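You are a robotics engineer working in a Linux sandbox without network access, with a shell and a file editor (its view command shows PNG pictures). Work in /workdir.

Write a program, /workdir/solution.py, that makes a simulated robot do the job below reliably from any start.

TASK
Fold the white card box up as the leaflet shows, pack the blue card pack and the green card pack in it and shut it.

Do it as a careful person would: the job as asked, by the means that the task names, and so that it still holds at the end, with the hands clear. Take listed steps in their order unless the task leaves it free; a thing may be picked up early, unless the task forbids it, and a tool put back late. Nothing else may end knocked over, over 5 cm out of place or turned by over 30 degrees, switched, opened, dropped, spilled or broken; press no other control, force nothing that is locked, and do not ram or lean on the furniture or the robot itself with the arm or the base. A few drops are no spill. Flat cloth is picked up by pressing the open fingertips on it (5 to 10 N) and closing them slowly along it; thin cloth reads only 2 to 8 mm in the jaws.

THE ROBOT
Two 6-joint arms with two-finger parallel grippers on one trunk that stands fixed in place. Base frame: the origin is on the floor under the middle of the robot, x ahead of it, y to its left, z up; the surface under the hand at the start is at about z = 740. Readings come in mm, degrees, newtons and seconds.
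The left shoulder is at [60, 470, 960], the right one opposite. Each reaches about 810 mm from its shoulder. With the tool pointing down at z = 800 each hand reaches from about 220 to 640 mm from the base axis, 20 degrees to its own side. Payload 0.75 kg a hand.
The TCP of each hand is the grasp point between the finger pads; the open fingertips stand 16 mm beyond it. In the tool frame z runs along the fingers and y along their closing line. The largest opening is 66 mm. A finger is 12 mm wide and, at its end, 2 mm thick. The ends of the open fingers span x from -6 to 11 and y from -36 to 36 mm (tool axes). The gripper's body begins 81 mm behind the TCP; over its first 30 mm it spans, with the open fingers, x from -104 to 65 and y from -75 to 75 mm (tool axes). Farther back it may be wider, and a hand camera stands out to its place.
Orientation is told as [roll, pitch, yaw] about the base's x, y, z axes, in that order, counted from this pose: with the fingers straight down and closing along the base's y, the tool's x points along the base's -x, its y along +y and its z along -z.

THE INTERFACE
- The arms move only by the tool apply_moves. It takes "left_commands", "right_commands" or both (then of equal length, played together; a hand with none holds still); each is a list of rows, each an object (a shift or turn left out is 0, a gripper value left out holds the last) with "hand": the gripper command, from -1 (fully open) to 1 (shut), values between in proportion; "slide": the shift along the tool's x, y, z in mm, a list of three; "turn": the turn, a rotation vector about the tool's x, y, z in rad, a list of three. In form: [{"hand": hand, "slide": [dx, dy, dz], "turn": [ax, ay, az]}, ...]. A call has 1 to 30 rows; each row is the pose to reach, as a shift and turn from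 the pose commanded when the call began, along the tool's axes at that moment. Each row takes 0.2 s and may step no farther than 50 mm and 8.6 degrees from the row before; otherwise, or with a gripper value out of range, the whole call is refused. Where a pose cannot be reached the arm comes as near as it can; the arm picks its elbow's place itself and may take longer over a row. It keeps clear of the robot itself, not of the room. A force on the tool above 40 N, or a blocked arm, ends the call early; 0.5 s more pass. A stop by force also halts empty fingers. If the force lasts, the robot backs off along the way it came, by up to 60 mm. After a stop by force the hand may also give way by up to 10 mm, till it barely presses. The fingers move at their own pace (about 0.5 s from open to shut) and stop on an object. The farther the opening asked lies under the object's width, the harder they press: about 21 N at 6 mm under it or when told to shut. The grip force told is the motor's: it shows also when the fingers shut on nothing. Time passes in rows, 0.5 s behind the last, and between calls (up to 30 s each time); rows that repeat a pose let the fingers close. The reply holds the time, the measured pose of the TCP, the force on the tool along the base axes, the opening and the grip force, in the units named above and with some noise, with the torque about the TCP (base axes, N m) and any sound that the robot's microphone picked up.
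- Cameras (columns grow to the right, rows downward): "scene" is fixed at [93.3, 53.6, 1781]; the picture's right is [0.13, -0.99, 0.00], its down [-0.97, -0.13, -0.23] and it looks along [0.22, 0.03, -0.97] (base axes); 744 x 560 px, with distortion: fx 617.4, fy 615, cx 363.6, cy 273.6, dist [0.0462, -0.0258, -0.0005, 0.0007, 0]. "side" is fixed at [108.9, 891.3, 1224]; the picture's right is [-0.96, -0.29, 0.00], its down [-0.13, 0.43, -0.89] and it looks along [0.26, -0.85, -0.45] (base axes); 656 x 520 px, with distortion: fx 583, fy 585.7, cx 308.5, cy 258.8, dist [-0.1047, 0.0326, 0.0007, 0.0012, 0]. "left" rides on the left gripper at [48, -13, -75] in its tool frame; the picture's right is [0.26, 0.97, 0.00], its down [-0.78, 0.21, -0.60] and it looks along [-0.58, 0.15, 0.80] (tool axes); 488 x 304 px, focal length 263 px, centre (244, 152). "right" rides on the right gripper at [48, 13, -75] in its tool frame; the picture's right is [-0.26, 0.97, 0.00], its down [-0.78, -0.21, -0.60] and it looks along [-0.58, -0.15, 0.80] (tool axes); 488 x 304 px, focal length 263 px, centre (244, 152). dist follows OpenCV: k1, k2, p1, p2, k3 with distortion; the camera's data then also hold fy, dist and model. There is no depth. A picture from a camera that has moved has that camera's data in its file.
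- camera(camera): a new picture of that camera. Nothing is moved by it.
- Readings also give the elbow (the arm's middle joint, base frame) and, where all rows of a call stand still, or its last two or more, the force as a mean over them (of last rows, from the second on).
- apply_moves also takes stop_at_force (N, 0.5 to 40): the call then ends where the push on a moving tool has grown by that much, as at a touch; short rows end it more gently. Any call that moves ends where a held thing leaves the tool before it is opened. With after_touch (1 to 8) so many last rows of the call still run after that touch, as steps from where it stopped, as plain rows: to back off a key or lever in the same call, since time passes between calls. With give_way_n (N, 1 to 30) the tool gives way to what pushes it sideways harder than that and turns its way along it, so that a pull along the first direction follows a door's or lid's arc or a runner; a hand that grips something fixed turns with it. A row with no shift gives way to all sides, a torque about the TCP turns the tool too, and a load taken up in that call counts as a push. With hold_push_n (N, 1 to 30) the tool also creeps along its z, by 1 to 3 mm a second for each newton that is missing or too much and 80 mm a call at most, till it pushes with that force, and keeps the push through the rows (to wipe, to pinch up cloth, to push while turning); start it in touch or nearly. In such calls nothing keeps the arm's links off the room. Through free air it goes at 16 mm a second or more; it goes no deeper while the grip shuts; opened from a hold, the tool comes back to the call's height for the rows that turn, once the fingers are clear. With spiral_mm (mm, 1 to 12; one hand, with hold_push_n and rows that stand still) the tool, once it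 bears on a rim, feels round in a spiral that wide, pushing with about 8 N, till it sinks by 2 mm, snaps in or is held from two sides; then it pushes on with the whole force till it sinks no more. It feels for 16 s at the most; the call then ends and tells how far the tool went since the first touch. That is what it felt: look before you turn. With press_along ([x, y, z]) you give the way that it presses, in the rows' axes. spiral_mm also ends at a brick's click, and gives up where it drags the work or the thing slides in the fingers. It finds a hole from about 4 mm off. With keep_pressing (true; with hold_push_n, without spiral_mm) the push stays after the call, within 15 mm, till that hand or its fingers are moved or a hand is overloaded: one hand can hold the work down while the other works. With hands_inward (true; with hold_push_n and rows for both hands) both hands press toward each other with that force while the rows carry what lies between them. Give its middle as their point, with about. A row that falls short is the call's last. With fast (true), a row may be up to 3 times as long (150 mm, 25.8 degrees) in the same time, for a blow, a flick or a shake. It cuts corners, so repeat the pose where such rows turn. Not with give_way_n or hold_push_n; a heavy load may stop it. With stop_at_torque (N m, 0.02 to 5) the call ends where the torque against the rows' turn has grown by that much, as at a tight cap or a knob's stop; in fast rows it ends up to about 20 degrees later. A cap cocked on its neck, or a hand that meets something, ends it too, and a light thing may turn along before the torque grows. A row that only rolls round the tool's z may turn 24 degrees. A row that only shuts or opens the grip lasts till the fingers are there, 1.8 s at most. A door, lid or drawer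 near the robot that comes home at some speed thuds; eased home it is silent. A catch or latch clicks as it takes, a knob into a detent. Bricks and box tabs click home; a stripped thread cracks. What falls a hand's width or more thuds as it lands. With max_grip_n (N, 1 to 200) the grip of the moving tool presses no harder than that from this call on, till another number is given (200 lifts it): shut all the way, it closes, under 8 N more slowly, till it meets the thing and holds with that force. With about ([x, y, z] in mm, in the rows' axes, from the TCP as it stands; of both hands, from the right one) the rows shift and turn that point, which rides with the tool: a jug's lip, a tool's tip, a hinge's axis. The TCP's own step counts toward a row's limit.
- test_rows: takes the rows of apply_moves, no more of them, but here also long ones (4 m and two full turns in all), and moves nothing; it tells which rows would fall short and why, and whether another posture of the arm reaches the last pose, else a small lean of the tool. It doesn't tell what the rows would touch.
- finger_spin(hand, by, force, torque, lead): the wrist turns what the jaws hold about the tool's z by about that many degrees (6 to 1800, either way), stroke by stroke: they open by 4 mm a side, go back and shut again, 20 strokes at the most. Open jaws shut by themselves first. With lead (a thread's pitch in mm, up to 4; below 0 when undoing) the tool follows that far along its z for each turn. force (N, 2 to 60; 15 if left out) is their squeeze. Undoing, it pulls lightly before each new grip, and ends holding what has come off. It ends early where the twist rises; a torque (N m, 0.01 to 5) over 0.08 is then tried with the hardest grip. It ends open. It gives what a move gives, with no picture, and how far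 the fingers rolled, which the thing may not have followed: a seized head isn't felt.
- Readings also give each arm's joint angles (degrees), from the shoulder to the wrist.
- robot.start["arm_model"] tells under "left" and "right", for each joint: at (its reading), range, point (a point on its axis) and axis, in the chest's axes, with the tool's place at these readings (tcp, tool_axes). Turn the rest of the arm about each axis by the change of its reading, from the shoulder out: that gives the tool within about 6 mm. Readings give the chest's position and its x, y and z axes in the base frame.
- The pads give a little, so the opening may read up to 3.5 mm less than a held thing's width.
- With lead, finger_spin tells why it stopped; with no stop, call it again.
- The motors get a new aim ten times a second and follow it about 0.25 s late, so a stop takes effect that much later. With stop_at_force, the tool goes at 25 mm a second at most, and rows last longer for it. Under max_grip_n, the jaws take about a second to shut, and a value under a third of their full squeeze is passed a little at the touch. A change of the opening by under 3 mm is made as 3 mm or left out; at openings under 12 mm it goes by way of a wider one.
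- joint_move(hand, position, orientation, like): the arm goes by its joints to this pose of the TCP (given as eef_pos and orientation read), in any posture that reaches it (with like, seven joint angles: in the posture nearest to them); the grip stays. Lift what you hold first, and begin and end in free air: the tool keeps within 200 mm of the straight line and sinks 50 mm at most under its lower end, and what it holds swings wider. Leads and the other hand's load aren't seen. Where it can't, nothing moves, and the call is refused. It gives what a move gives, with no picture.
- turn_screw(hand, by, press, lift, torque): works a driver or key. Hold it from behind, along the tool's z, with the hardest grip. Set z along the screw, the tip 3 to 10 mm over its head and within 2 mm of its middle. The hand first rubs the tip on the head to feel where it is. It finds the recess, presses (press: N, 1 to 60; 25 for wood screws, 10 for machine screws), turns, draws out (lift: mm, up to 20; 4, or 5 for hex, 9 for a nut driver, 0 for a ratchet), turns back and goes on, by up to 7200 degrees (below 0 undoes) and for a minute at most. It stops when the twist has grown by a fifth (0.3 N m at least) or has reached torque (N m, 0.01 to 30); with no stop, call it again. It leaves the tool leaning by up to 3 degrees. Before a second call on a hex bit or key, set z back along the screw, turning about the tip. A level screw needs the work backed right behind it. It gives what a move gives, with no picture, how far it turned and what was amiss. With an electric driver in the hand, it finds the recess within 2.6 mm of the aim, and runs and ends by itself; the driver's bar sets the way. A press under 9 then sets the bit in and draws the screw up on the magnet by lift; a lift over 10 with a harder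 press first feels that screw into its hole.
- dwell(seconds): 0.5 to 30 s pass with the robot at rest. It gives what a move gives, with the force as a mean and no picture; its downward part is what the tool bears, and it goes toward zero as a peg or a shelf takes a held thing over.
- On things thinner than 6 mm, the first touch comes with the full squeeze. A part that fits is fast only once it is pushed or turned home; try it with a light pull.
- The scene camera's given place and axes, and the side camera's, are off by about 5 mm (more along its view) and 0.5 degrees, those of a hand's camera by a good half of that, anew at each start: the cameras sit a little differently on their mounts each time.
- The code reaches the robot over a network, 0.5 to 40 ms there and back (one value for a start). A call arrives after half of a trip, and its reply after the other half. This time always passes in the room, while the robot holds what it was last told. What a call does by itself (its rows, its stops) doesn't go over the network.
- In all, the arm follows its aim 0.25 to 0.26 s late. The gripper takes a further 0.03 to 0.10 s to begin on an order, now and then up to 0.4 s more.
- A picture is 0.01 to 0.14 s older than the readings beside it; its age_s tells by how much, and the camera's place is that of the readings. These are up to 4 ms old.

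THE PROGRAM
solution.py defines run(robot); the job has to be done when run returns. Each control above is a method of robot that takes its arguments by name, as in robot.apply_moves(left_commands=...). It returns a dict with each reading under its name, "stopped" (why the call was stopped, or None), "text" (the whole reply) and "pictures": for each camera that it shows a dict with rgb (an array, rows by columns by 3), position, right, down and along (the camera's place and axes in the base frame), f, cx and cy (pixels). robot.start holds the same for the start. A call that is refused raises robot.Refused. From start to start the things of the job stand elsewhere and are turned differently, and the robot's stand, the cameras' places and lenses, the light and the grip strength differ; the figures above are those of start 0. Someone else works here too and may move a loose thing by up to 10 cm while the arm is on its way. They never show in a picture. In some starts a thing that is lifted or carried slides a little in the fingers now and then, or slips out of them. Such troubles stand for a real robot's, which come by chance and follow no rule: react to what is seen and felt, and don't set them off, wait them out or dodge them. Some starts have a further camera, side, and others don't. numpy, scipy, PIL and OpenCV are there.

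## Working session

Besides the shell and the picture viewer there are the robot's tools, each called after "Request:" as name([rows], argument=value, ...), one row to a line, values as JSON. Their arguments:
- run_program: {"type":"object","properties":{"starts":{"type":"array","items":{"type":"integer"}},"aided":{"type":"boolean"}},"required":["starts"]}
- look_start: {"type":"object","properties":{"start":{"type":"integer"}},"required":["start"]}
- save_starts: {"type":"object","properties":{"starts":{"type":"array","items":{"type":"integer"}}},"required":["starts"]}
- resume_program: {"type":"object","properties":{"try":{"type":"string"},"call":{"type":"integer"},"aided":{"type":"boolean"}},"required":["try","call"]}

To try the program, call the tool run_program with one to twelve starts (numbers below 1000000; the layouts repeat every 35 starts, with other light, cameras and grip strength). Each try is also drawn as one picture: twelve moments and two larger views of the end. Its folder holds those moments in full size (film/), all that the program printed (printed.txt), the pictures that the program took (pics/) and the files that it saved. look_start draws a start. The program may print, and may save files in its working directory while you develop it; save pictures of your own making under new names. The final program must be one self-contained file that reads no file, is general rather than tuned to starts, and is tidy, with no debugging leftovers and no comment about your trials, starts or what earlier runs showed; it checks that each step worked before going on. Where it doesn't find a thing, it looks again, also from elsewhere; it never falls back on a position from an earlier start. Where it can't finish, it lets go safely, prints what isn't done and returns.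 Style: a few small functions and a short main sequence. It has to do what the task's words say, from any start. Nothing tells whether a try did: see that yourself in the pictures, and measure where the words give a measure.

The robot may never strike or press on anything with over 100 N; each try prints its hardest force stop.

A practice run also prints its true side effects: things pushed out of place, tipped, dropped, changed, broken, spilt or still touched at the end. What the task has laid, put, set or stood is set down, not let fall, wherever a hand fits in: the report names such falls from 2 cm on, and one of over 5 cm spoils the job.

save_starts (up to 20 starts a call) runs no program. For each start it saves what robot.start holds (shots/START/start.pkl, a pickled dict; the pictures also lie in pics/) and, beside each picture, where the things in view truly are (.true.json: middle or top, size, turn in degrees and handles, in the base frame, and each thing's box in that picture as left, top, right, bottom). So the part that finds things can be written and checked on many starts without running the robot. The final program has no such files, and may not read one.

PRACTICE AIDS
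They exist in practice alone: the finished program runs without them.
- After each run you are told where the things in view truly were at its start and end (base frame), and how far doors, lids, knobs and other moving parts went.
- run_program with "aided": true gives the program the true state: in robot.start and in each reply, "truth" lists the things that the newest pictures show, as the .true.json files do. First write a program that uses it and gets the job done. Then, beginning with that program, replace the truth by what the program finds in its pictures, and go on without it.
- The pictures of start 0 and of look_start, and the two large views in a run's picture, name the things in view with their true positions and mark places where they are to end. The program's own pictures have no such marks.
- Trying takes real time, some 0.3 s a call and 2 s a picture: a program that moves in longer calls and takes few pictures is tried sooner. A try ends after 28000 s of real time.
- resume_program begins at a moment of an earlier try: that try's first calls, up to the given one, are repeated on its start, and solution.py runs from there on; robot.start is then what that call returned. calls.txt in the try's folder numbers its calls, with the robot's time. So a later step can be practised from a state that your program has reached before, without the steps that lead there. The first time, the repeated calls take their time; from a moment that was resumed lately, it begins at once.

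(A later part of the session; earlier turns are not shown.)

Request:
run_program(starts=[340,341,342,343,344,345,346,347,348,349,376,377], aided=true)

```text
start 340: the program ran to its end; ended at 1115 s after 444 calls; force stops 0; side effects: none; picture: runs/078_start340/film.png
truly, at the start (base frame, mm): white card box middle [424.0, 20.0, 741.0], turned -7.0 degrees; blue card pack middle [359.0, -289.0, 748.0], turned 161.0 degrees; white card box inside top [424.0, 21.0, 743.0], turned -7.0 degrees; green card pack middle [515.0, 509.0, 748.0], turned 31.0 degrees; white card box left front ear middle [297.0, -66.0, 741.0], turned to -0.0 degrees (shut 90.0, open 0.0); white card box wall top middle [407.0, -115.0, 741.0], turned to -0.0 degrees (shut 90.0, open 0.0); white card box inner wall middle [403.0, -147.0, 741.0], turned to -0.0 degrees (shut 90.0, open 0.0); white card box front wall middle [411.0, -83.0, 741.0], turned to -0.0 degrees (shut 90.0, open 0.0); white card box left side middle [309.0, 34.0, 741.0], turned to -0.0 degrees (shut 90.0, open 0.0); white card box left back ear middle [321.0, 133.0, 741.0], turned to 0.0 degrees (shut 90.0, open 0.0); white card box left lid wing middle [345.0, 235.0, 741.0], turned to 0.0 degrees (shut 90.0, open 0.0); white card box right front ear middle [526.0, -94.0, 741.0], turned to -0.0 degrees (shut 90.0, open 0.0); white card box back wall middle [436.0, 122.0, 741.0], turned to -0.0 degrees (shut 90.0, open 0.0); white card box lid middle [448.0, 219.0, 741.0], turned to -0.0 degrees (shut 90.0, open 0.0); white card box right side middle [539.0, 6.0, 741.0], turned to -0.0 degrees (shut 90.0, open 0.0); white card box lid flap middle [460.0, 312.0, 741.0], turned to 0.0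 degrees (shut 90.0, open 0.0)
truly, at the end (base frame, mm): white card box middle [351.0, -15.0, 741.0], turned 1.0 degrees; blue card pack middle [389.0, -7.0, 751.0], turned -89.0 degrees; white card box inside top [351.0, -13.0, 743.0], turned 1.0 degrees; green card pack middle [320.0, -10.0, 751.0], turned -88.0 degrees; white card box wall top middle [352.0, -86.0, 799.0], turned to 94.0 degrees (shut 90.0, open 0.0); white card box front wall middle [352.0, -89.0, 771.0], turned to 89.5 degrees (shut 90.0, open 0.0); corner carton middle [760.0, -455.0, 762.0], turned -94.0 degrees; white card box inner wall middle [352.0, -82.0, 770.0], turned to 85.3 degrees (shut 90.0, open 0.0); wax tin middle [760.0, -350.0, 767.0], turned -79.0 degrees
truly, parts that move: white card box left front ear turns from 90 (shut) to 0 (open) degrees: -0 at the start, -5 to 172 on the way, 89.6 at the end; white card box wall top turns from 90 (shut) to 0 (open) degrees: -0 at the start, -0.1 to 96.2 on the way, 94 at the end; white card box inner wall turns from 90 (shut) to 0 (open) degrees: -0 at the start, -0 to 110.1 on the way, 85.3 at the end; white card box front wall turns from 90 (shut) to 0 (open) degrees: -0 at the start, -0 to 90.6 on the way, 89.5 at the end; white card box left side turns from 90 (shut) to 0 (open) degrees: -0 at the start, -0 to 137.2 on the way, 89.7 at the end; white card box left back ear turns from 90 (shut) to 0 (open) degrees: 0 at the start, -5 to 172 on the way, 93.3 at the end; white card box left lid wing turns from 90 (shut) to 0 (open) degrees: 0 at the start, 0 to 150.4 on the way, 89.4 at the end; white card box right front ear turns from 90 (shut) to 0 (open) degrees: -0 at the start, -7 to 166.1 on the way, 89.6 at the end

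start 341: the program ran to its end; ended at 1061 s after 388 calls; force stops 0; side effects: none; picture: runs/078_start341/film.png
truly, at the start (base frame, mm): white card box middle [298.0, -1.0, 741.0], turned 28.0 degrees; blue card pack middle [500.0, -257.0, 748.0], turned 64.0 degrees; white card box inside top [297.0, 1.0, 743.0], turned 28.0 degrees; green card pack middle [431.0, 521.0, 748.0], turned -130.0 degrees; white card box inner wall middle [376.0, -149.0, 741.0], turned to -0.0 degrees (shut 90.0, open 0.0); white card box wall top middle [361.0, -121.0, 741.0], turned to -0.0 degrees (shut 90.0, open 0.0); white card box front wall middle [346.0, -92.0, 741.0], turned to -0.0 degrees (shut 90.0, open 0.0); white card box right front ear middle [447.0, -35.0, 741.0], turned to -0.0 degrees (shut 90.0, open 0.0); white card box left front ear middle [243.0, -143.0, 741.0], turned to -0.0 degrees (shut 90.0, open 0.0); white card box right side middle [400.0, 54.0, 741.0], turned to -0.0 degrees (shut 90.0, open 0.0); white card box left side middle [195.0, -55.0, 741.0], turned to 0.0 degrees (shut 90.0, open 0.0); white card box right back ear middle [353.0, 142.0, 741.0], turned to 0.0 degrees (shut 90.0, open 0.0); white card box right lid wing middle [293.0, 229.0, 741.0], turned to 0.0 degrees (shut 90.0, open 0.0); white card box back wall middle [249.0, 90.0, 741.0], turned to -0.0 degrees (shut 90.0, open 0.0); white card box lid middle [203.0, 177.0, 741.0], turned to -0.0 degrees (shut 90.0, open 0.0); staple carton middle [660.0, -240.0, 762.0], turned -103.0 degrees
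truly, at the end (base frame, mm): white card box middle [354.0, -15.0, 741.0], turned 0.0 degrees; blue card pack middle [389.0, -8.0, 751.0], turned 91.0 degrees; white card box inside top [354.0, -13.0, 743.0], turned 0.0 degrees; green card pack middle [321.0, -8.0, 751.0], turned 89.0 degrees; corner carton middle [660.0, -455.0, 762.0], turned -94.0 degrees; wax tin middle [660.0, -350.0, 767.0], turned -79.0 degrees; chalk tub middle [740.0, 530.0, 777.0], turned -96.0 degrees; staple carton middle [660.0, -240.0, 762.0], turned -103.0 degrees; white card box wall top middle [354.0, -86.0, 799.0], turned to 93.7 degrees (shut 90.0, open 0.0); white card box front wall middle [354.0, -89.0, 771.0], turned to 89.5 degrees (shut 90.0, open 0.0); paste tub middle [760.0, -450.0, 777.0], turned -82.0 degrees; white card box right front ear middle [411.0, -86.0, 771.0], turned to 89.6 degrees (shut 90.0, open 0.0); white card box inner wall middle [354.0, -82.0, 770.0], turned to 85.5 degrees (shut 90.0, open 0.0); white card box lid flap middle [354.0, -77.0, 776.0], turned to 88.1 degrees (shut 90.0, open 0.0); white card box left front ear middle [296.0, -85.0, 771.0], turned to 89.6 degrees (shut 90.0, open 0.0); eyelet carton middle [760.0, -340.0, 762.0], turned -88.0 degrees
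truly, parts that move: white card box inner wall turns from 90 (shut) to 0 (open) degrees: -0 at the start, -0.2 to 110.9 on the way, 85.5 at the end; white card box wall top turns from 90 (shut) to 0 (open) degrees: -0 at the start, -0.1 to 97.3 on the way, 93.7 at the end; white card box front wall turns from 90 (shut) to 0 (open) degrees: -0 at the start, -0 to 90.6 on the way, 89.5 at the end; white card box right front ear turns from 90 (shut) to 0 (open) degrees: -0 at the start, -6.7 to 170.1 on the way, 89.6 at the end; white card box left front ear turns from 90 (shut) to 0 (open) degrees: -0 at the start, -6.6 to 172 on the way, 89.6 at the end; white card box right side turns from 90 (shut) to 0 (open) degrees: -0 at the start, -0 to 138 on the way, 89.7 at the end; white card box left side turns from 90 (shut) to 0 (open) degrees: 0 at the start, 0 to 137.9 on the way, 89.6 at the end; white card box right back ear turns from 90 (shut) to 0 (open) degrees: 0 at the start, -6.7 to 172 on the way, 92 at the end

start 342: the program ran to its end; ended at 1056 s after 389 calls; force stops 0; side effects: none; picture: runs/078_start342/film.png
truly, at the start (base frame, mm): white card box middle [386.0, 5.0, 741.0], turned 27.0 degrees; blue card pack middle [431.0, -319.0, 748.0], turned 172.0 degrees; white card box inside top [386.0, 7.0, 743.0], turned 27.0 degrees; green card pack middle [298.0, 470.0, 748.0], turned 76.0 degrees; white card box right lid wing middle [385.0, 235.0, 741.0], turned to 0.0 degrees (shut 90.0, open 0.0); white card box left front ear middle [330.0, -137.0, 741.0], turned to -0.0 degrees (shut 90.0, open 0.0); white card box lid middle [294.0, 184.0, 741.0], turned to -0.0 degrees (shut 90.0, open 0.0); white card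 box left side middle [284.0, -48.0, 741.0], turned to -0.0 degrees (shut 90.0, open 0.0); white card box lid flap middle [251.0, 267.0, 741.0], turned to 0.0 degrees (shut 90.0, open 0.0); white card box front wall middle [434.0, -87.0, 741.0], turned to -0.0 degrees (shut 90.0, open 0.0); white card box wall top middle [449.0, -115.0, 741.0], turned to -0.0 degrees (shut 90.0, open 0.0); white card box right back ear middle [443.0, 147.0, 741.0], turned to 0.0 degrees (shut 90.0, open 0.0); white card box back wall middle [339.0, 97.0, 741.0], turned to -0.0 degrees (shut 90.0, open 0.0); white card box inner wall middle [463.0, -144.0, 741.0], turned to -0.0 degrees (shut 90.0, open 0.0); white card box left lid wing middle [200.0, 139.0, 741.0], turned to 0.0 degrees (shut 90.0, open 0.0); white card box left back ear middle [238.0, 41.0, 741.0], turned to 0.0 degrees (shut 90.0, open 0.0)
truly, at the end (base frame, mm): white card box middle [353.0, -17.0, 741.0], turned 0.0 degrees; blue card pack middle [392.0, -15.0, 751.0], turned -89.0 degrees; white card box inside top [353.0, -15.0, 743.0], turned 0.0 degrees; green card pack middle [322.0, -8.0, 751.0], turned 90.0 degrees; white card box wall top middle [353.0, -88.0, 799.0], turned to 93.6 degrees (shut 90.0, open 0.0); white card box front wall middle [353.0, -91.0, 771.0], turned to 89.5 degrees (shut 90.0, open 0.0); corner carton middle [760.0, -455.0, 762.0], turned -94.0 degrees; white card box right front ear middle [411.0, -88.0, 771.0], turned to 89.6 degrees (shut 90.0, open 0.0); white card box inner wall middle [353.0, -84.0, 770.0], turned to 85.7 degrees (shut 90.0, open 0.0); white card box lid flap middle [353.0, -80.0, 773.0], turned to 86.9 degrees (shut 90.0, open 0.0); white card box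 left front ear middle [296.0, -88.0, 771.0], turned to 89.6 degrees (shut 90.0, open 0.0); wax tin middle [760.0, -350.0, 767.0], turned -79.0 degrees
truly, parts that move: white card box right lid wing turns from 90 (shut) to 0 (open) degrees: 0 at the start, 0 to 151.2 on the way, 90 at the end; white card box left front ear turns from 90 (shut) to 0 (open) degrees: -0 at the start, -4.9 to 172 on the way, 89.6 at the end; white card box lid turns from 90 (shut) to 0 (open) degrees: -0 at the start, -2.2 to 92.2 on the way, 92.2 at the end; white card box left side turns from 90 (shut) to 0 (open) degrees: -0 at the start, -0 to 137.1 on the way, 89.6 at the end; white card box lid flap turns from 90 (shut) to 0 (open) degrees: 0 at the start, 0 to 115.4 on the way, 86.9 at the end; white card box front wall turns from 90 (shut) to 0 (open) degrees: -0 at the start, -0 to 90.6 on the way, 89.5 at the end; white card box wall top turns from 90 (shut) to 0 (open) degrees: -0 at the start, -0.1 to 94.4 on the way, 93.6 at the end; white card box right back ear turns from 90 (shut) to 0 (open) degrees: 0 at the start, -5.1 to 172 on the way, 90.6 at the end

start 343: the program ran to its end; ended at 1068 s after 388 calls; force stops 0; side effects: none; picture: runs/078_start343/film.png
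truly, at the start (base frame, mm): white card box middle [335.0, 94.0, 741.0], turned -27.0 degrees; blue card pack middle [290.0, -232.0, 748.0], turned -81.0 degrees; white card box inside top [335.0, 96.0, 743.0], turned -27.0 degrees; green card pack middle [303.0, 487.0, 748.0], turned -45.0 degrees; white card box front wall middle [287.0, 3.0, 741.0], turned to -0.0 degrees (shut 90.0, open 0.0); white card box wall top middle [272.0, -26.0, 741.0], turned to -0.0 degrees (shut 90.0, open 0.0); white card box inner wall middle [258.0, -54.0, 741.0], turned to -0.0 degrees (shut 90.0, open 0.0); white card box right front ear middle [391.0, -47.0, 741.0], turned to -0.0 degrees (shut 90.0, open 0.0); white card box left front ear middle [186.0, 58.0, 741.0], turned to -0.0 degrees (shut 90.0, open 0.0); white card box left back ear middle [278.0, 236.0, 741.0], turned to 0.0 degrees (shut 90.0, open 0.0); white card box left lid wing middle [336.0, 324.0, 741.0], turned to 0.0 degrees (shut 90.0, open 0.0); white card box back wall middle [382.0, 186.0, 741.0], turned to -0.0 degrees (shut 90.0, open 0.0); white card box lid middle [427.0, 273.0, 741.0], turned to -0.0 degrees (shut 90.0, open 0.0); white card box right side middle [437.0, 41.0, 741.0], turned to -0.0 degrees (shut 90.0, open 0.0); white card box left side middle [232.0, 148.0, 741.0], turned to -0.0 degrees (shut 90.0, open 0.0); white card box lid flap middle [470.0, 356.0, 741.0], turned to 0.0 degrees (shut 90.0, open 0.0)
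truly, at the end (base frame, mm): white card box middle [358.0, -13.0, 741.0], turned 0.0 degrees; blue card pack middle [394.0, -7.0, 751.0], turned -91.0 degrees; white card box inside top [358.0, -12.0, 743.0], turned 0.0 degrees; green card pack middle [326.0, -6.0, 751.0], turned -90.0 degrees; corner carton middle [660.0, -405.0, 762.0], turned -94.0 degrees; wax tin middle [660.0, -300.0, 767.0], turned -79.0 degrees; chalk tub middle [740.0, 580.0, 777.0], turned -96.0 degrees; white card box wall top middle [358.0, -84.0, 799.0], turned to 93.9 degrees (shut 90.0, open 0.0); paste tub middle [760.0, -400.0, 777.0], turned -82.0 degrees; white card box front wall middle [358.0, -88.0, 771.0], turned to 89.5 degrees (shut 90.0, open 0.0); white card box right front ear middle [415.0, -84.0, 771.0], turned to 89.6 degrees (shut 90.0, open 0.0); white card box inner wall middle [358.0, -80.0, 770.0], turned to 85.3 degrees (shut 90.0, open 0.0); white card box lid flap middle [358.0, -76.0, 774.0], turned to 87.2 degrees (shut 90.0, open 0.0); white card box left front ear middle [301.0, -84.0, 771.0], turned to 89.6 degrees (shut 90.0, open 0.0); staple carton middle [660.0, -190.0, 762.0], turned -103.0 degrees
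truly, parts that move: white card box front wall turns from 90 (shut) to 0 (open) degrees: -0 at the start, -0 to 90.7 on the way, 89.5 at the end; white card box wall top turns from 90 (shut) to 0 (open) degrees: -0 at the start, -0.1 to 94.8 on the way, 93.9 at the end; white card box inner wall turns from 90 (shut) to 0 (open) degrees: -0 at the start, -0 to 110.3 on the way, 85.3 at the end; white card box right front ear turns from 90 (shut) to 0 (open) degrees: -0 at the start, -11 to 170.6 on the way, 89.6 at the end; white card box left front ear turns from 90 (shut) to 0 (open) degrees: -0 at the start, -8 to 172 on the way, 89.6 at the end; white card box left back ear turns from 90 (shut) to 0 (open) degrees: 0 at the start, -8 to 172 on the way, 93.5 at the end; white card box left lid wing turns from 90 (shut) to 0 (open) degrees: 0 at the start, 0 to 150.4 on the way, 89.5 at the end; white card box back wall turns from 90 (shut) to 0 (open) degrees: -0 at the start, -0.3 to 90.5 on the way, 88.2 at the end

start 344: the program ran to its end; ended at 1102 s after 404 calls; force stops 0; side effects: none; picture: runs/078_start344/film.png
truly, at the start (base frame, mm): white card box middle [421.0, 105.0, 741.0], turned 4.0 degrees; blue card pack middle [430.0, -197.0, 748.0], turned 147.0 degrees; white card box inside top [421.0, 106.0, 743.0], turned 4.0 degrees; green card pack middle [326.0, 471.0, 748.0], turned 99.0 degrees; white card box lid middle [407.0, 306.0, 741.0], turned to -0.0 degrees (shut 90.0, open 0.0); white card box left front ear middle [313.0, -3.0, 741.0], turned to -0.0 degrees (shut 90.0, open 0.0); white card box left lid wing middle [303.0, 301.0, 741.0], turned to 0.0 degrees (shut 90.0, open 0.0); white card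 box wall top middle [431.0, -31.0, 741.0], turned to -0.0 degrees (shut 90.0, open 0.0); white card box front wall middle [429.0, 2.0, 741.0], turned to -0.0 degrees (shut 90.0, open 0.0); white card box inner wall middle [433.0, -62.0, 741.0], turned to -0.0 degrees (shut 90.0, open 0.0); white card box lid flap middle [400.0, 399.0, 741.0], turned to 0.0 degrees (shut 90.0, open 0.0); white card box back wall middle [414.0, 208.0, 741.0], turned to -0.0 degrees (shut 90.0, open 0.0); white card box left back ear middle [299.0, 196.0, 741.0], turned to 0.0 degrees (shut 90.0, open 0.0); white card box left side middle [306.0, 96.0, 741.0], turned to -0.0 degrees (shut 90.0, open 0.0); white card box right lid wing middle [510.0, 316.0, 741.0], turned to 0.0 degrees (shut 90.0, open 0.0); white card box right back ear middle [529.0, 213.0, 741.0], turned to 0.0 degrees (shut 90.0, open 0.0)
truly, at the end (base frame, mm): white card box middle [352.0, -17.0, 741.0], turned 0.0 degrees; blue card pack middle [388.0, -12.0, 751.0], turned -91.0 degrees; white card box inside top [352.0, -16.0, 743.0], turned 0.0 degrees; green card pack middle [321.0, -10.0, 751.0], turned 90.0 degrees; white card box wall top middle [352.0, -88.0, 799.0], turned to 93.4 degrees (shut 90.0, open 0.0); white card box front wall middle [352.0, -92.0, 771.0], turned to 89.5 degrees (shut 90.0, open 0.0); white card box right front ear middle [409.0, -88.0, 771.0], turned to 89.6 degrees (shut 90.0, open 0.0); white card box inner wall middle [352.0, -84.0, 770.0], turned to 85.9 degrees (shut 90.0, open 0.0); white card box lid flap middle [352.0, -80.0, 775.0], turned to 87.6 degrees (shut 90.0, open 0.0); corner carton middle [760.0, -405.0, 762.0], turned -94.0 degrees; white card box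 left front ear middle [295.0, -88.0, 771.0], turned to 89.6 degrees (shut 90.0, open 0.0)
truly, parts that move: white card box lid turns from 90 (shut) to 0 (open) degrees: -0 at the start, -0.2 to 91.9 on the way, 91.9 at the end; white card box left front ear turns from 90 (shut) to 0 (open) degrees: -0 at the start, -7.1 to 172 on the way, 89.6 at the end; white card box left lid wing turns from 90 (shut) to 0 (open) degrees: 0 at the start, 0 to 149.4 on the way, 88.9 at the end; white card box wall top turns from 90 (shut) to 0 (open) degrees: -0 at the start, -0.1 to 94.7 on the way, 93.4 at the end; white card box front wall turns from 90 (shut) to 0 (open) degrees: -0 at the start, -0 to 90.7 on the way, 89.5 at the end; white card box inner wall turns from 90 (shut) to 0 (open) degrees: -0 at the start, -0.1 to 111 on the way, 85.9 at the end; white card box lid flap turns from 90 (shut) to 0 (open) degrees: 0 at the start, -0.3 to 117.2 on the way, 87.6 at the end; white card box back wall turns from 90 (shut) to 0 (open) degrees: -0 at the start, -0.7 to 90.5 on the way, 89.4 at the end

start 345: the program ran to its end; ended at 789 s after 272 calls; force stops 0; side effects: none; picture: runs/078_start345/film.png
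truly, at the start (base frame, mm): white card box middle [399.0, 61.0, 741.0], turned -9.0 degrees; blue card pack middle [515.0, -297.0, 748.0], turned -113.0 degrees; white card box inside top [399.0, 62.0, 743.0], turned -9.0 degrees; green card pack middle [406.0, 477.0, 748.0], turned 170.0 degrees; white card box left back ear middle [301.0, 178.0, 741.0], turned to 0.0 degrees (shut 90.0, open 0.0); white card box back wall middle [415.0, 163.0, 741.0], turned to -0.0 degrees (shut 90.0, open 0.0); white card box left lid wing middle [329.0, 279.0, 741.0], turned to 0.0 degrees (shut 90.0, open 0.0); white card box lid middle [431.0, 260.0, 741.0], turned to -0.0 degrees (shut 90.0, open 0.0); white card box left side middle [285.0, 79.0, 741.0], turned to -0.0 degrees (shut 90.0, open 0.0); white card box lid flap middle [446.0, 352.0, 741.0], turned to 0.0 degrees (shut 90.0, open 0.0); white card box right back ear middle [529.0, 141.0, 741.0], turned to 0.0 degrees (shut 90.0, open 0.0); white card box right lid wing middle [534.0, 246.0, 741.0], turned to 0.0 degrees (shut 90.0, open 0.0); white card box left front ear middle [269.0, -20.0, 741.0], turned to -0.0 degrees (shut 90.0, open 0.0); white card box wall top middle [378.0, -73.0, 741.0], turned to -0.0 degrees (shut 90.0, open 0.0); white card box inner wall middle [373.0, -105.0, 741.0], turned to -0.0 degrees (shut 90.0, open 0.0); white card box front wall middle [383.0, -41.0, 741.0], turned to -0.0 degrees (shut 90.0, open 0.0)
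truly, at the end (base frame, mm): white card box middle [367.0, -5.0, 742.0], turned 1.0 degrees; blue card pack middle [516.0, -334.0, 748.0], turned -113.0 degrees; white card box inside top [367.0, -3.0, 743.0], turned 1.0 degrees; green card pack middle [476.0, 478.0, 748.0], turned 170.0 degrees; white card box lid flap middle [363.0, 290.0, 742.0], turned to 0.0 degrees (shut 90.0, open 0.0); corner carton middle [710.0, -455.0, 762.0], turned -94.0 degrees; white card box lid middle [364.0, 197.0, 741.0], turned to 0.0 degrees (shut 90.0, open 0.0); wax tin middle [710.0, -350.0, 767.0], turned -79.0 degrees; white card box right lid wing middle [468.0, 202.0, 742.0], turned to 0.2 degrees (shut 90.0, open 0.0); white card box left lid wing middle [260.0, 199.0, 742.0], turned to 1.0 degrees (shut 90.0, open 0.0); white card box wall top middle [368.0, -76.0, 799.0], turned to 93.5 degrees (shut 90.0, open 0.0); white card box front wall middle [368.0, -79.0, 771.0], turned to 89.5 degrees (shut 90.0, open 0.0); white card box right front ear middle [425.0, -75.0, 771.0], turned to 89.6 degrees (shut 90.0, open 0.0); white card box inner wall middle [367.0, -72.0, 770.0], turned to 85.8 degrees (shut 90.0, open 0.0); white card box left front ear middle [311.0, -76.0, 770.0], turned to 89.6 degrees (shut 90.0, open 0.0); staple carton middle [710.0, -240.0, 762.0], turned -103.0 degrees
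truly, parts that move: white card box left back ear turns from 90 (shut) to 0 (open) degrees: 0 at the start, -9.2 to 172 on the way, 88.9 at the end; white card box back wall turns from 90 (shut) to 0 (open) degrees: -0 at the start, -0.7 to 4.2 on the way, -0 at the end; white card box left lid wing turns from 90 (shut) to 0 (open) degrees: 0 at the start, 0 to 1.1 on the way, 1 at the end; white card box lid turns from 90 (shut) to 0 (open) degrees: -0 at the start, -0.1 to 0.2 on the way, 0 at the end; white card box left side turns from 90 (shut) to 0 (open) degrees: -0 at the start, -0 to 139.2 on the way, 91.3 at the end; white card box lid flap turns from 90 (shut) to 0 (open) degrees: 0 at the start, 0 to 0 on the way, 0 at the end; white card box right back ear turns from 90 (shut) to 0 (open) degrees: 0 at the start, -5.8 to 172 on the way, 87 at the end; white card box right lid wing turns from 90 (shut) to 0 (open) degrees: 0 at the start, 0 to 0.2 on the way, 0.2 at the end

start 346: the program ran to its end; ended at 1065 s after 393 calls; force stops 0; side effects: none; picture: runs/078_start346/film.png
truly, at the start (base frame, mm): white card box middle [386.0, 207.0, 741.0], turned -28.0 degrees; blue card pack middle [504.0, -190.0, 748.0], turned -83.0 degrees; white card box inside top [387.0, 208.0, 743.0], turned -28.0 degrees; green card pack middle [313.0, 468.0, 748.0], turned -105.0 degrees; white card box inner wall middle [308.0, 59.0, 741.0], turned to -0.0 degrees (shut 90.0, open 0.0); white card box wall top middle [323.0, 87.0, 741.0], turned to -0.0 degrees (shut 90.0, open 0.0); white card box front wall middle [338.0, 115.0, 741.0], turned to -0.0 degrees (shut 90.0, open 0.0); white card box right front ear middle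 [442.0, 64.0, 741.0], turned to -0.0 degrees (shut 90.0, open 0.0); white card box left front ear middle [237.0, 172.0, 741.0], turned to -0.0 degrees (shut 90.0, open 0.0); white card box left back ear middle [331.0, 349.0, 741.0], turned to 0.0 degrees (shut 90.0, open 0.0); white card box back wall middle [434.0, 298.0, 741.0], turned to -0.0 degrees (shut 90.0, open 0.0); white card box left side middle [284.0, 261.0, 741.0], turned to -0.0 degrees (shut 90.0, open 0.0); white card box left lid wing middle [390.0, 436.0, 741.0], turned to 0.0 degrees (shut 90.0, open 0.0); white card box right side middle [488.0, 153.0, 741.0], turned to -0.0 degrees (shut 90.0, open 0.0); white card box lid middle [480.0, 385.0, 741.0], turned to -0.0 degrees (shut 90.0, open 0.0); white card box right back ear middle [535.0, 242.0, 741.0], turned to 0.0 degrees (shut 90.0, open 0.0)
truly, at the end (base frame, mm): white card box middle [356.0, -17.0, 741.0], turned 0.0 degrees; blue card pack middle [396.0, -9.0, 751.0], turned -87.0 degrees; white card box inside top [356.0, -16.0, 743.0], turned 0.0 degrees; green card pack middle [325.0, -8.0, 751.0], turned -88.0 degrees; white card box wall top middle [356.0, -88.0, 799.0], turned to 93.9 degrees (shut 90.0, open 0.0); white card box front wall middle [356.0, -92.0, 771.0], turned to 89.5 degrees (shut 90.0, open 0.0); white card box right front ear middle [414.0, -88.0, 771.0], turned to 89.6 degrees (shut 90.0, open 0.0); white card box inner wall middle [356.0, -85.0, 770.0], turned to 85.3 degrees (shut 90.0, open 0.0); white card box lid flap middle [356.0, -80.0, 776.0], turned to 88.2 degrees (shut 90.0, open 0.0); white card box left front ear middle [299.0, -89.0, 771.0], turned to 89.6 degrees (shut 90.0, open 0.0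); corner carton middle [760.0, -355.0, 762.0], turned -94.0 degrees
truly, parts that move: white card box inner wall turns from 90 (shut) to 0 (open) degrees: -0 at the start, -0.1 to 110.6 on the way, 85.3 at the end; white card box wall top turns from 90 (shut) to 0 (open) degrees: -0 at the start, -0.1 to 96.2 on the way, 93.9 at the end; white card box front wall turns from 90 (shut) to 0 (open) degrees: -0 at the start, -0 to 90.6 on the way, 89.5 at the end; white card box right front ear turns from 90 (shut) to 0 (open) degrees: -0 at the start, -8.6 to 170 on the way, 89.6 at the end; white card box left front ear turns from 90 (shut) to 0 (open) degrees: -0 at the start, -5.8 to 172 on the way, 89.6 at the end; white card box left back ear turns from 90 (shut) to 0 (open) degrees: 0 at the start, -5.8 to 172 on the way, 93.9 at the end; white card box back wall turns from 90 (shut) to 0 (open) degrees: -0 at the start, -1.4 to 90.5 on the way, 88.9 at the end; white card box left side turns from 90 (shut) to 0 (open) degrees: -0 at the start, -0 to 137.6 on the way, 89.7 at the end

start 347: the program ran to its end; ended at 1079 s after 422 calls; force stops 0; side effects: none; picture: runs/078_start347/film.png
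truly, at the start (base frame, mm): white card box middle [345.0, 41.0, 741.0], turned 2.0 degrees; blue card pack middle [427.0, -232.0, 748.0], turned -13.0 degrees; white card box inside top [345.0, 43.0, 743.0], turned 2.0 degrees; green card pack middle [368.0, 496.0, 748.0], turned 152.0 degrees; white card box left front ear middle [234.0, -63.0, 741.0], turned to -0.0 degrees (shut 90.0, open 0.0); white card box front wall middle [349.0, -62.0, 741.0], turned to -0.0 degrees (shut 90.0, open 0.0); white card box left side middle [230.0, 37.0, 741.0], turned to -0.0 degrees (shut 90.0, open 0.0); white card box wall top middle [351.0, -94.0, 741.0], turned to -0.0 degrees (shut 90.0, open 0.0); white card box inner wall middle [352.0, -126.0, 741.0], turned to -0.0 degrees (shut 90.0, open 0.0); white card box lid middle [338.0, 242.0, 741.0], turned to -0.0 degrees (shut 90.0, open 0.0); white card box left back ear middle [226.0, 137.0, 741.0], turned to 0.0 degrees (shut 90.0, open 0.0); white card box back wall middle [342.0, 144.0, 741.0], turned to -0.0 degrees (shut 90.0, open 0.0); white card box right lid wing middle [441.0, 250.0, 741.0], turned to 0.0 degrees (shut 90.0, open 0.0); white card box lid flap middle [334.0, 336.0, 741.0], turned to 0.0 degrees (shut 90.0, open 0.0); white card box right front ear middle [465.0, -54.0, 741.0], turned to -0.0 degrees (shut 90.0, open 0.0); white card box left lid wing middle [234.0, 242.0, 741.0], turned to 0.0 degrees (shut 90.0, open 0.0)
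truly, at the end (base frame, mm): white card box middle [346.0, -16.0, 741.0], turned 0.0 degrees; blue card pack middle [386.0, -15.0, 751.0], turned 90.0 degrees; white card box inside top [346.0, -15.0, 743.0], turned 0.0 degrees; green card pack middle [316.0, -13.0, 751.0], turned 90.0 degrees; corner carton middle [660.0, -455.0, 762.0], turned -94.0 degrees; wax tin middle [660.0, -350.0, 767.0], turned -79.0 degrees; chalk tub middle [740.0, 530.0, 777.0], turned -96.0 degrees; white card box wall top middle [346.0, -87.0, 799.0], turned to 94.0 degrees (shut 90.0, open 0.0); staple carton middle [660.0, -240.0, 762.0], turned -103.0 degrees; white card box front wall middle [346.0, -91.0, 771.0], turned to 89.5 degrees (shut 90.0, open 0.0); paste tub middle [760.0, -450.0, 777.0], turned -82.0 degrees; white card box inner wall middle [346.0, -84.0, 770.0], turned to 85.3 degrees (shut 90.0, open 0.0); white card box lid flap middle [346.0, -79.0, 774.0], turned to 87.6 degrees (shut 90.0, open 0.0); white card box left front ear middle [289.0, -87.0, 771.0], turned to 89.6 degrees (shut 90.0, open 0.0)
truly, parts that move: white card box left front ear turns from 90 (shut) to 0 (open) degrees: -0 at the start, -8.4 to 172 on the way, 89.6 at the end; white card box front wall turns from 90 (shut) to 0 (open) degrees: -0 at the start, -0 to 90.6 on the way, 89.5 at the end; white card box left side turns from 90 (shut) to 0 (open) degrees: -0 at the start, -0 to 138.8 on the way, 89.7 at the end; white card box wall top turns from 90 (shut) to 0 (open) degrees: -0 at the start, -0.1 to 96 on the way, 94 at the end; white card box inner wall turns from 90 (shut) to 0 (open) degrees: -0 at the start, -0 to 110.6 on the way, 85.3 at the end; white card box lid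 turns from 90 (shut) to 0 (open) degrees: -0 at the start, -2.1 to 91.5 on the way, 91.5 at the end; white card box left back ear turns from 90 (shut) to 0 (open) degrees: 0 at the start, -8.4 to 172 on the way, 92.2 at the end; white card box back wall turns from 90 (shut) to 0 (open) degrees: -0 at the start, -1.4 to 90.5 on the way, 88.1 at the end

start 348: the program ran to its end; ended at 1725 s after 717 calls; force stops 0; side effects: none; picture: runs/078_start348/film.png
truly, at the start (base frame, mm): white card box middle [396.0, 67.0, 741.0], turned 10.0 degrees; blue card pack middle [338.0, -229.0, 748.0], turned -69.0 degrees; white card box inside top [395.0, 69.0, 743.0], turned 10.0 degrees; green card pack middle [316.0, 559.0, 748.0], turned -130.0 degrees; white card box left front ear middle [300.0, -52.0, 741.0], turned to -0.0 degrees (shut 90.0, open 0.0); white card box front wall middle [414.0, -35.0, 741.0], turned to -0.0 degrees (shut 90.0, open 0.0); white card box wall top middle [420.0, -67.0, 741.0], turned to -0.0 degrees (shut 90.0, open 0.0); white card box lid middle [360.0, 265.0, 741.0], turned to -0.0 degrees (shut 90.0, open 0.0); white card box lid flap middle [344.0, 357.0, 741.0], turned to 0.0 degrees (shut 90.0, open 0.0); white card box inner wall middle [425.0, -98.0, 741.0], turned to -0.0 degrees (shut 90.0, open 0.0); white card box left side middle [282.0, 47.0, 741.0], turned to -0.0 degrees (shut 90.0, open 0.0); white card box right lid wing middle [462.0, 287.0, 741.0], turned to 0.0 degrees (shut 90.0, open 0.0); white card box left lid wing middle [258.0, 250.0, 741.0], turned to 0.0 degrees (shut 90.0, open 0.0); white card box back wall middle [378.0, 169.0, 741.0], turned to -0.0 degrees (shut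 90.0, open 0.0); white card box right front ear middle [527.0, -11.0, 741.0], turned to -0.0 degrees (shut 90.0, open 0.0); white card box right back ear middle [492.0, 186.0, 741.0], turned to 0.0 degrees (shut 90.0, open 0.0)
truly, at the end (base frame, mm): white card box middle [357.0, -7.0, 741.0], turned 0.0 degrees; blue card pack middle [392.0, -2.0, 751.0], turned -89.0 degrees; white card box inside top [357.0, -6.0, 743.0], turned 0.0 degrees; green card pack middle [325.0, 1.0, 751.0], turned 91.0 degrees; corner carton middle [710.0, -405.0, 762.0], turned -94.0 degrees; wax tin middle [710.0, -300.0, 767.0], turned -79.0 degrees; white card box wall top middle [358.0, -78.0, 799.0], turned to 92.6 degrees (shut 90.0, open 0.0); white card box front wall middle [358.0, -82.0, 771.0], turned to 89.5 degrees (shut 90.0, open 0.0); white card box right front ear middle [415.0, -78.0, 771.0], turned to 89.6 degrees (shut 90.0, open 0.0); white card box inner wall middle [358.0, -75.0, 771.0], turned to 86.6 degrees (shut 90.0, open 0.0); white card box lid flap middle [358.0, -70.0, 777.0], turned to 88.4 degrees (shut 90.0, open 0.0); white card box left front ear middle [300.0, -79.0, 771.0], turned to 89.6 degrees (shut 90.0, open 0.0); chalk tub middle [790.0, 580.0, 777.0], turned -96.0 degrees
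truly, parts that move: white card box left front ear turns from 90 (shut) to 0 (open) degrees: -0 at the start, -5.9 to 172 on the way, 89.6 at the end; white card box front wall turns from 90 (shut) to 0 (open) degrees: -0 at the start, -0 to 90.8 on the way, 89.5 at the end; white card box wall top turns from 90 (shut) to 0 (open) degrees: -0 at the start, -0.1 to 94.1 on the way, 92.6 at the end; white card box lid turns from 90 (shut) to 0 (open) degrees: -0 at the start, -2.1 to 90.7 on the way, 90.7 at the end; white card box lid flap turns from 90 (shut) to 0 (open) degrees: 0 at the start, 0 to 118.2 on the way, 88.4 at the end; white card box inner wall turns from 90 (shut) to 0 (open) degrees: -0 at the start, -0.1 to 116.2 on the way, 86.6 at the end; white card box left side turns from 90 (shut) to 0 (open) degrees: -0 at the start, -0 to 137.6 on the way, 89.5 at the end; white card box right lid wing turns from 90 (shut) to 0 (open) degrees: 0 at the start, 0 to 147.2 on the way, 88.2 at the end

start 349: the program ran to its end; ended at 1082 s after 426 calls; force stops 0; side effects: none; picture: runs/078_start349/film.png
truly, at the start (base frame, mm): white card box middle [400.0, 32.0, 741.0], turned 18.0 degrees; blue card pack middle [364.0, -252.0, 748.0], turned 95.0 degrees; white card box inside top [399.0, 34.0, 743.0], turned 18.0 degrees; green card pack middle [346.0, 419.0, 748.0], turned -106.0 degrees; white card box back wall middle [368.0, 130.0, 741.0], turned to -0.0 degrees (shut 90.0, open 0.0); white card box lid middle [337.0, 223.0, 741.0], turned to -0.0 degrees (shut 90.0, open 0.0); white card box left lid wing middle [237.0, 194.0, 741.0], turned to 0.0 degrees (shut 90.0, open 0.0); white card box left back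 ear middle [259.0, 91.0, 741.0], turned to 0.0 degrees (shut 90.0, open 0.0); white card box left front ear middle [322.0, -99.0, 741.0], turned to -0.0 degrees (shut 90.0, open 0.0); white card box left side middle [290.0, -4.0, 741.0], turned to -0.0 degrees (shut 90.0, open 0.0); white card box lid flap middle [307.0, 312.0, 741.0], turned to -0.0 degrees (shut 90.0, open 0.0); white card box right lid wing middle [434.0, 259.0, 741.0], turned to 0.0 degrees (shut 90.0, open 0.0); white card box right back ear middle [478.0, 164.0, 741.0], turned to 0.0 degrees (shut 90.0, open 0.0); white card box front wall middle [432.0, -66.0, 741.0], turned to -0.0 degrees (shut 90.0, open 0.0); white card box wall top middle [443.0, -96.0, 741.0], turned to -0.0 degrees (shut 90.0, open 0.0); white card box inner wall middle [453.0, -127.0, 741.0], turned to -0.0 degrees (shut 90.0, open 0.0)
truly, at the end (base frame, mm): white card box middle [357.0, -18.0, 741.0], turned 0.0 degrees; blue card pack middle [391.0, -10.0, 751.0], turned 91.0 degrees; white card box inside top [357.0, -16.0, 743.0], turned 0.0 degrees; green card pack middle [325.0, -10.0, 751.0], turned -90.0 degrees; white card box wall top middle [357.0, -89.0, 799.0], turned to 94.0 degrees (shut 90.0, open 0.0); white card box front wall middle [357.0, -92.0, 771.0], turned to 89.5 degrees (shut 90.0, open 0.0); white card box inner wall middle [357.0, -85.0, 770.0], turned to 85.3 degrees (shut 90.0, open 0.0); white card box lid flap middle [357.0, -81.0, 776.0], turned to 88.0 degrees (shut 90.0, open 0.0); white card box left front ear middle [299.0, -88.0, 771.0], turned to 89.6 degrees (shut 90.0, open 0.0); corner carton middle [760.0, -455.0, 762.0], turned -94.0 degrees; wax tin middle [760.0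, -350.0, 767.0], turned -79.0 degrees
truly, parts that move: white card box back wall turns from 90 (shut) to 0 (open) degrees: -0 at the start, -0.4 to 90.5 on the way, 89.4 at the end; white card box lid turns from 90 (shut) to 0 (open) degrees: -0 at the start, -2.1 to 90.9 on the way, 90.9 at the end; white card box left lid wing turns from 90 (shut) to 0 (open) degrees: 0 at the start, 0 to 149.9 on the way, 89.1 at the end; white card box left back ear turns from 90 (shut) to 0 (open) degrees: 0 at the start, -6.3 to 172 on the way, 93.8 at the end; white card box left front ear turns from 90 (shut) to 0 (open) degrees: -0 at the start, -6.4 to 172 on the way, 89.6 at the end; white card box left side turns from 90 (shut) to 0 (open) degrees: -0 at the start, -0 to 137.8 on the way, 89.7 at the end; white card box lid flap turns from 90 (shut) to 0 (open) degrees: -0 at the start, -0 to 118.6 on the way, 88 at the end; white card box right lid wing turns from 90 (shut) to 0 (open) degrees: 0 at the start, 0 to 152.7 on the way, 91 at the end

start 376: the program ran to its end; ended at 1067 s after 393 calls; force stops 0; side effects: none; picture: runs/078_start376/film.png
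truly, at the start (base frame, mm): white card box middle [298.0, -1.0, 741.0], turned 28.0 degrees; blue card pack middle [500.0, -257.0, 748.0], turned 64.0 degrees; white card box inside top [297.0, 1.0, 743.0], turned 28.0 degrees; green card pack middle [431.0, 521.0, 748.0], turned -130.0 degrees; white card box front wall middle [346.0, -92.0, 741.0], turned to -0.0 degrees (shut 90.0, open 0.0); white card box left side middle [195.0, -55.0, 741.0], turned to 0.0 degrees (shut 90.0, open 0.0); white card box left front ear middle [243.0, -143.0, 741.0], turned to -0.0 degrees (shut 90.0, open 0.0); white card box wall top middle [361.0, -121.0, 741.0], turned to -0.0 degrees (shut 90.0, open 0.0); white card box inner wall middle [376.0, -149.0, 741.0], turned to -0.0 degrees (shut 90.0, open 0.0); white card box back wall middle [249.0, 90.0, 741.0], turned to -0.0 degrees (shut 90.0, open 0.0); white card box right side middle [400.0, 54.0, 741.0], turned to -0.0 degrees (shut 90.0, open 0.0); white card box left back ear middle [149.0, 33.0, 741.0], turned to 0.0 degrees (shut 90.0, open 0.0); white card box right front ear middle [447.0, -35.0, 741.0], turned to -0.0 degrees (shut 90.0, open 0.0); white card box right back ear middle [353.0, 142.0, 741.0], turned to 0.0 degrees (shut 90.0, open 0.0); white card box lid middle [203.0, 177.0, 741.0], turned to -0.0 degrees (shut 90.0, open 0.0); white card box left lid wing middle [110.0, 131.0, 741.0], turned to 0.0 degrees (shut 90.0, open 0.0)
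truly, at the end (base frame, mm): white card box middle [354.0, -15.0, 741.0], turned 0.0 degrees; blue card pack middle [389.0, -8.0, 751.0], turned 91.0 degrees; white card box inside top [354.0, -13.0, 743.0], turned 0.0 degrees; green card pack middle [321.0, -10.0, 751.0], turned 91.0 degrees; corner carton middle [660.0, -455.0, 762.0], turned -94.0 degrees; wax tin middle [660.0, -350.0, 767.0], turned -79.0 degrees; chalk tub middle [740.0, 530.0, 777.0], turned -96.0 degrees; staple carton middle [660.0, -240.0, 762.0], turned -103.0 degrees; white card box wall top middle [354.0, -86.0, 799.0], turned to 94.0 degrees (shut 90.0, open 0.0); paste tub middle [760.0, -450.0, 777.0], turned -82.0 degrees; white card box front wall middle [354.0, -89.0, 771.0], turned to 89.5 degrees (shut 90.0, open 0.0); white card box right front ear middle [411.0, -86.0, 771.0], turned to 89.6 degrees (shut 90.0, open 0.0); white card box inner wall middle [354.0, -82.0, 770.0], turned to 85.2 degrees (shut 90.0, open 0.0); white card box lid flap middle [354.0, -78.0, 777.0], turned to 88.5 degrees (shut 90.0, open 0.0); white card box left front ear middle [297.0, -86.0, 771.0], turned to 89.6 degrees (shut 90.0, open 0.0); eyelet carton middle [760.0, -340.0, 762.0], turned -88.0 degrees
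truly, parts that move: white card box front wall turns from 90 (shut) to 0 (open) degrees: -0 at the start, -0 to 90.7 on the way, 89.5 at the end; white card box left side turns from 90 (shut) to 0 (open) degrees: 0 at the start, 0 to 138.9 on the way, 89.7 at the end; white card box left front ear turns from 90 (shut) to 0 (open) degrees: -0 at the start, -8.4 to 172 on the way, 89.6 at the end; white card box wall top turns from 90 (shut) to 0 (open) degrees: -0 at the start, -0.1 to 94.2 on the way, 94 at the end; white card box inner wall turns from 90 (shut) to 0 (open) degrees: -0 at the start, -0.1 to 109.6 on the way, 85.2 at the end; white card box back wall turns from 90 (shut) to 0 (open) degrees: -0 at the start, -1.2 to 90.5 on the way, 89.3 at the end; white card box right side turns from 90 (shut) to 0 (open) degrees: -0 at the start, -0 to 137.7 on the way, 89.7 at the end; white card box left back ear turns from 90 (shut) to 0 (open) degrees: 0 at the start, -8.4 to 172 on the way, 94.2 at the end

start 377: the program ran to its end; ended at 1083 s after 406 calls; force stops 0; side effects: none; picture: runs/078_start377/film.png
truly, at the start (base frame, mm): white card box middle [386.0, 5.0, 741.0], turned 27.0 degrees; blue card pack middle [431.0, -319.0, 748.0], turned 172.0 degrees; white card box inside top [386.0, 7.0, 743.0], turned 27.0 degrees; green card pack middle [298.0, 470.0, 748.0], turned 76.0 degrees; white card box right lid wing middle [385.0, 235.0, 741.0], turned to 0.0 degrees (shut 90.0, open 0.0); white card box lid middle [294.0, 184.0, 741.0], turned to -0.0 degrees (shut 90.0, open 0.0); white card box right back ear middle [443.0, 147.0, 741.0], turned to 0.0 degrees (shut 90.0, open 0.0); white card box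 left front ear middle [330.0, -137.0, 741.0], turned to -0.0 degrees (shut 90.0, open 0.0); white card box back wall middle [339.0, 97.0, 741.0], turned to -0.0 degrees (shut 90.0, open 0.0); white card box left side middle [284.0, -48.0, 741.0], turned to -0.0 degrees (shut 90.0, open 0.0); white card box front wall middle [434.0, -87.0, 741.0], turned to -0.0 degrees (shut 90.0, open 0.0); white card box wall top middle [449.0, -115.0, 741.0], turned to -0.0 degrees (shut 90.0, open 0.0); white card box lid flap middle [251.0, 267.0, 741.0], turned to 0.0 degrees (shut 90.0, open 0.0); white card box inner wall middle [463.0, -144.0, 741.0], turned to -0.0 degrees (shut 90.0, open 0.0); white card box right side middle [489.0, 58.0, 741.0], turned to -0.0 degrees (shut 90.0, open 0.0); white card box left lid wing middle [200.0, 139.0, 741.0], turned to 0.0 degrees (shut 90.0, open 0.0)
truly, at the end (base frame, mm): white card box middle [356.0, -17.0, 741.0], turned 0.0 degrees; blue card pack middle [391.0, -16.0, 751.0], turned -90.0 degrees; white card box inside top [356.0, -16.0, 743.0], turned 0.0 degrees; green card pack middle [322.0, -9.0, 751.0], turned 90.0 degrees; white card box wall top middle [356.0, -88.0, 799.0], turned to 94.3 degrees (shut 90.0, open 0.0); white card box front wall middle [356.0, -92.0, 771.0], turned to 89.5 degrees (shut 90.0, open 0.0); white card box right front ear middle [413.0, -88.0, 771.0], turned to 89.6 degrees (shut 90.0, open 0.0); white card box inner wall middle [356.0, -85.0, 770.0], turned to 85.0 degrees (shut 90.0, open 0.0); white card box lid flap middle [356.0, -80.0, 774.0], turned to 87.2 degrees (shut 90.0, open 0.0); white card box left front ear middle [299.0, -89.0, 771.0], turned to 89.6 degrees (shut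 90.0, open 0.0); wax tin middle [760.0, -350.0, 767.0], turned -79.0 degrees
truly, parts that move: white card box right lid wing turns from 90 (shut) to 0 (open) degrees: 0 at the start, 0 to 150 on the way, 89.4 at the end; white card box lid turns from 90 (shut) to 0 (open) degrees: -0 at the start, -2.1 to 92.3 on the way, 92.3 at the end; white card box right back ear turns from 90 (shut) to 0 (open) degrees: 0 at the start, -4.8 to 172 on the way, 89.8 at the end; white card box left front ear turns from 90 (shut) to 0 (open) degrees: -0 at the start, -6.3 to 172 on the way, 89.6 at the end; white card box back wall turns from 90 (shut) to 0 (open) degrees: -0 at the start, -1.4 to 90.5 on the way, 87.9 at the end; white card box left side turns from 90 (shut) to 0 (open) degrees: -0 at the start, -0 to 137.8 on the way, 89.7 at the end; white card box front wall turns from 90 (shut) to 0 (open) degrees: -0 at the start, -0 to 90.8 on the way, 89.5 at the end; white card box wall top turns from 90 (shut) to 0 (open) degrees: -0 at the start, -0.1 to 96.5 on the way, 94.3 at the end
```

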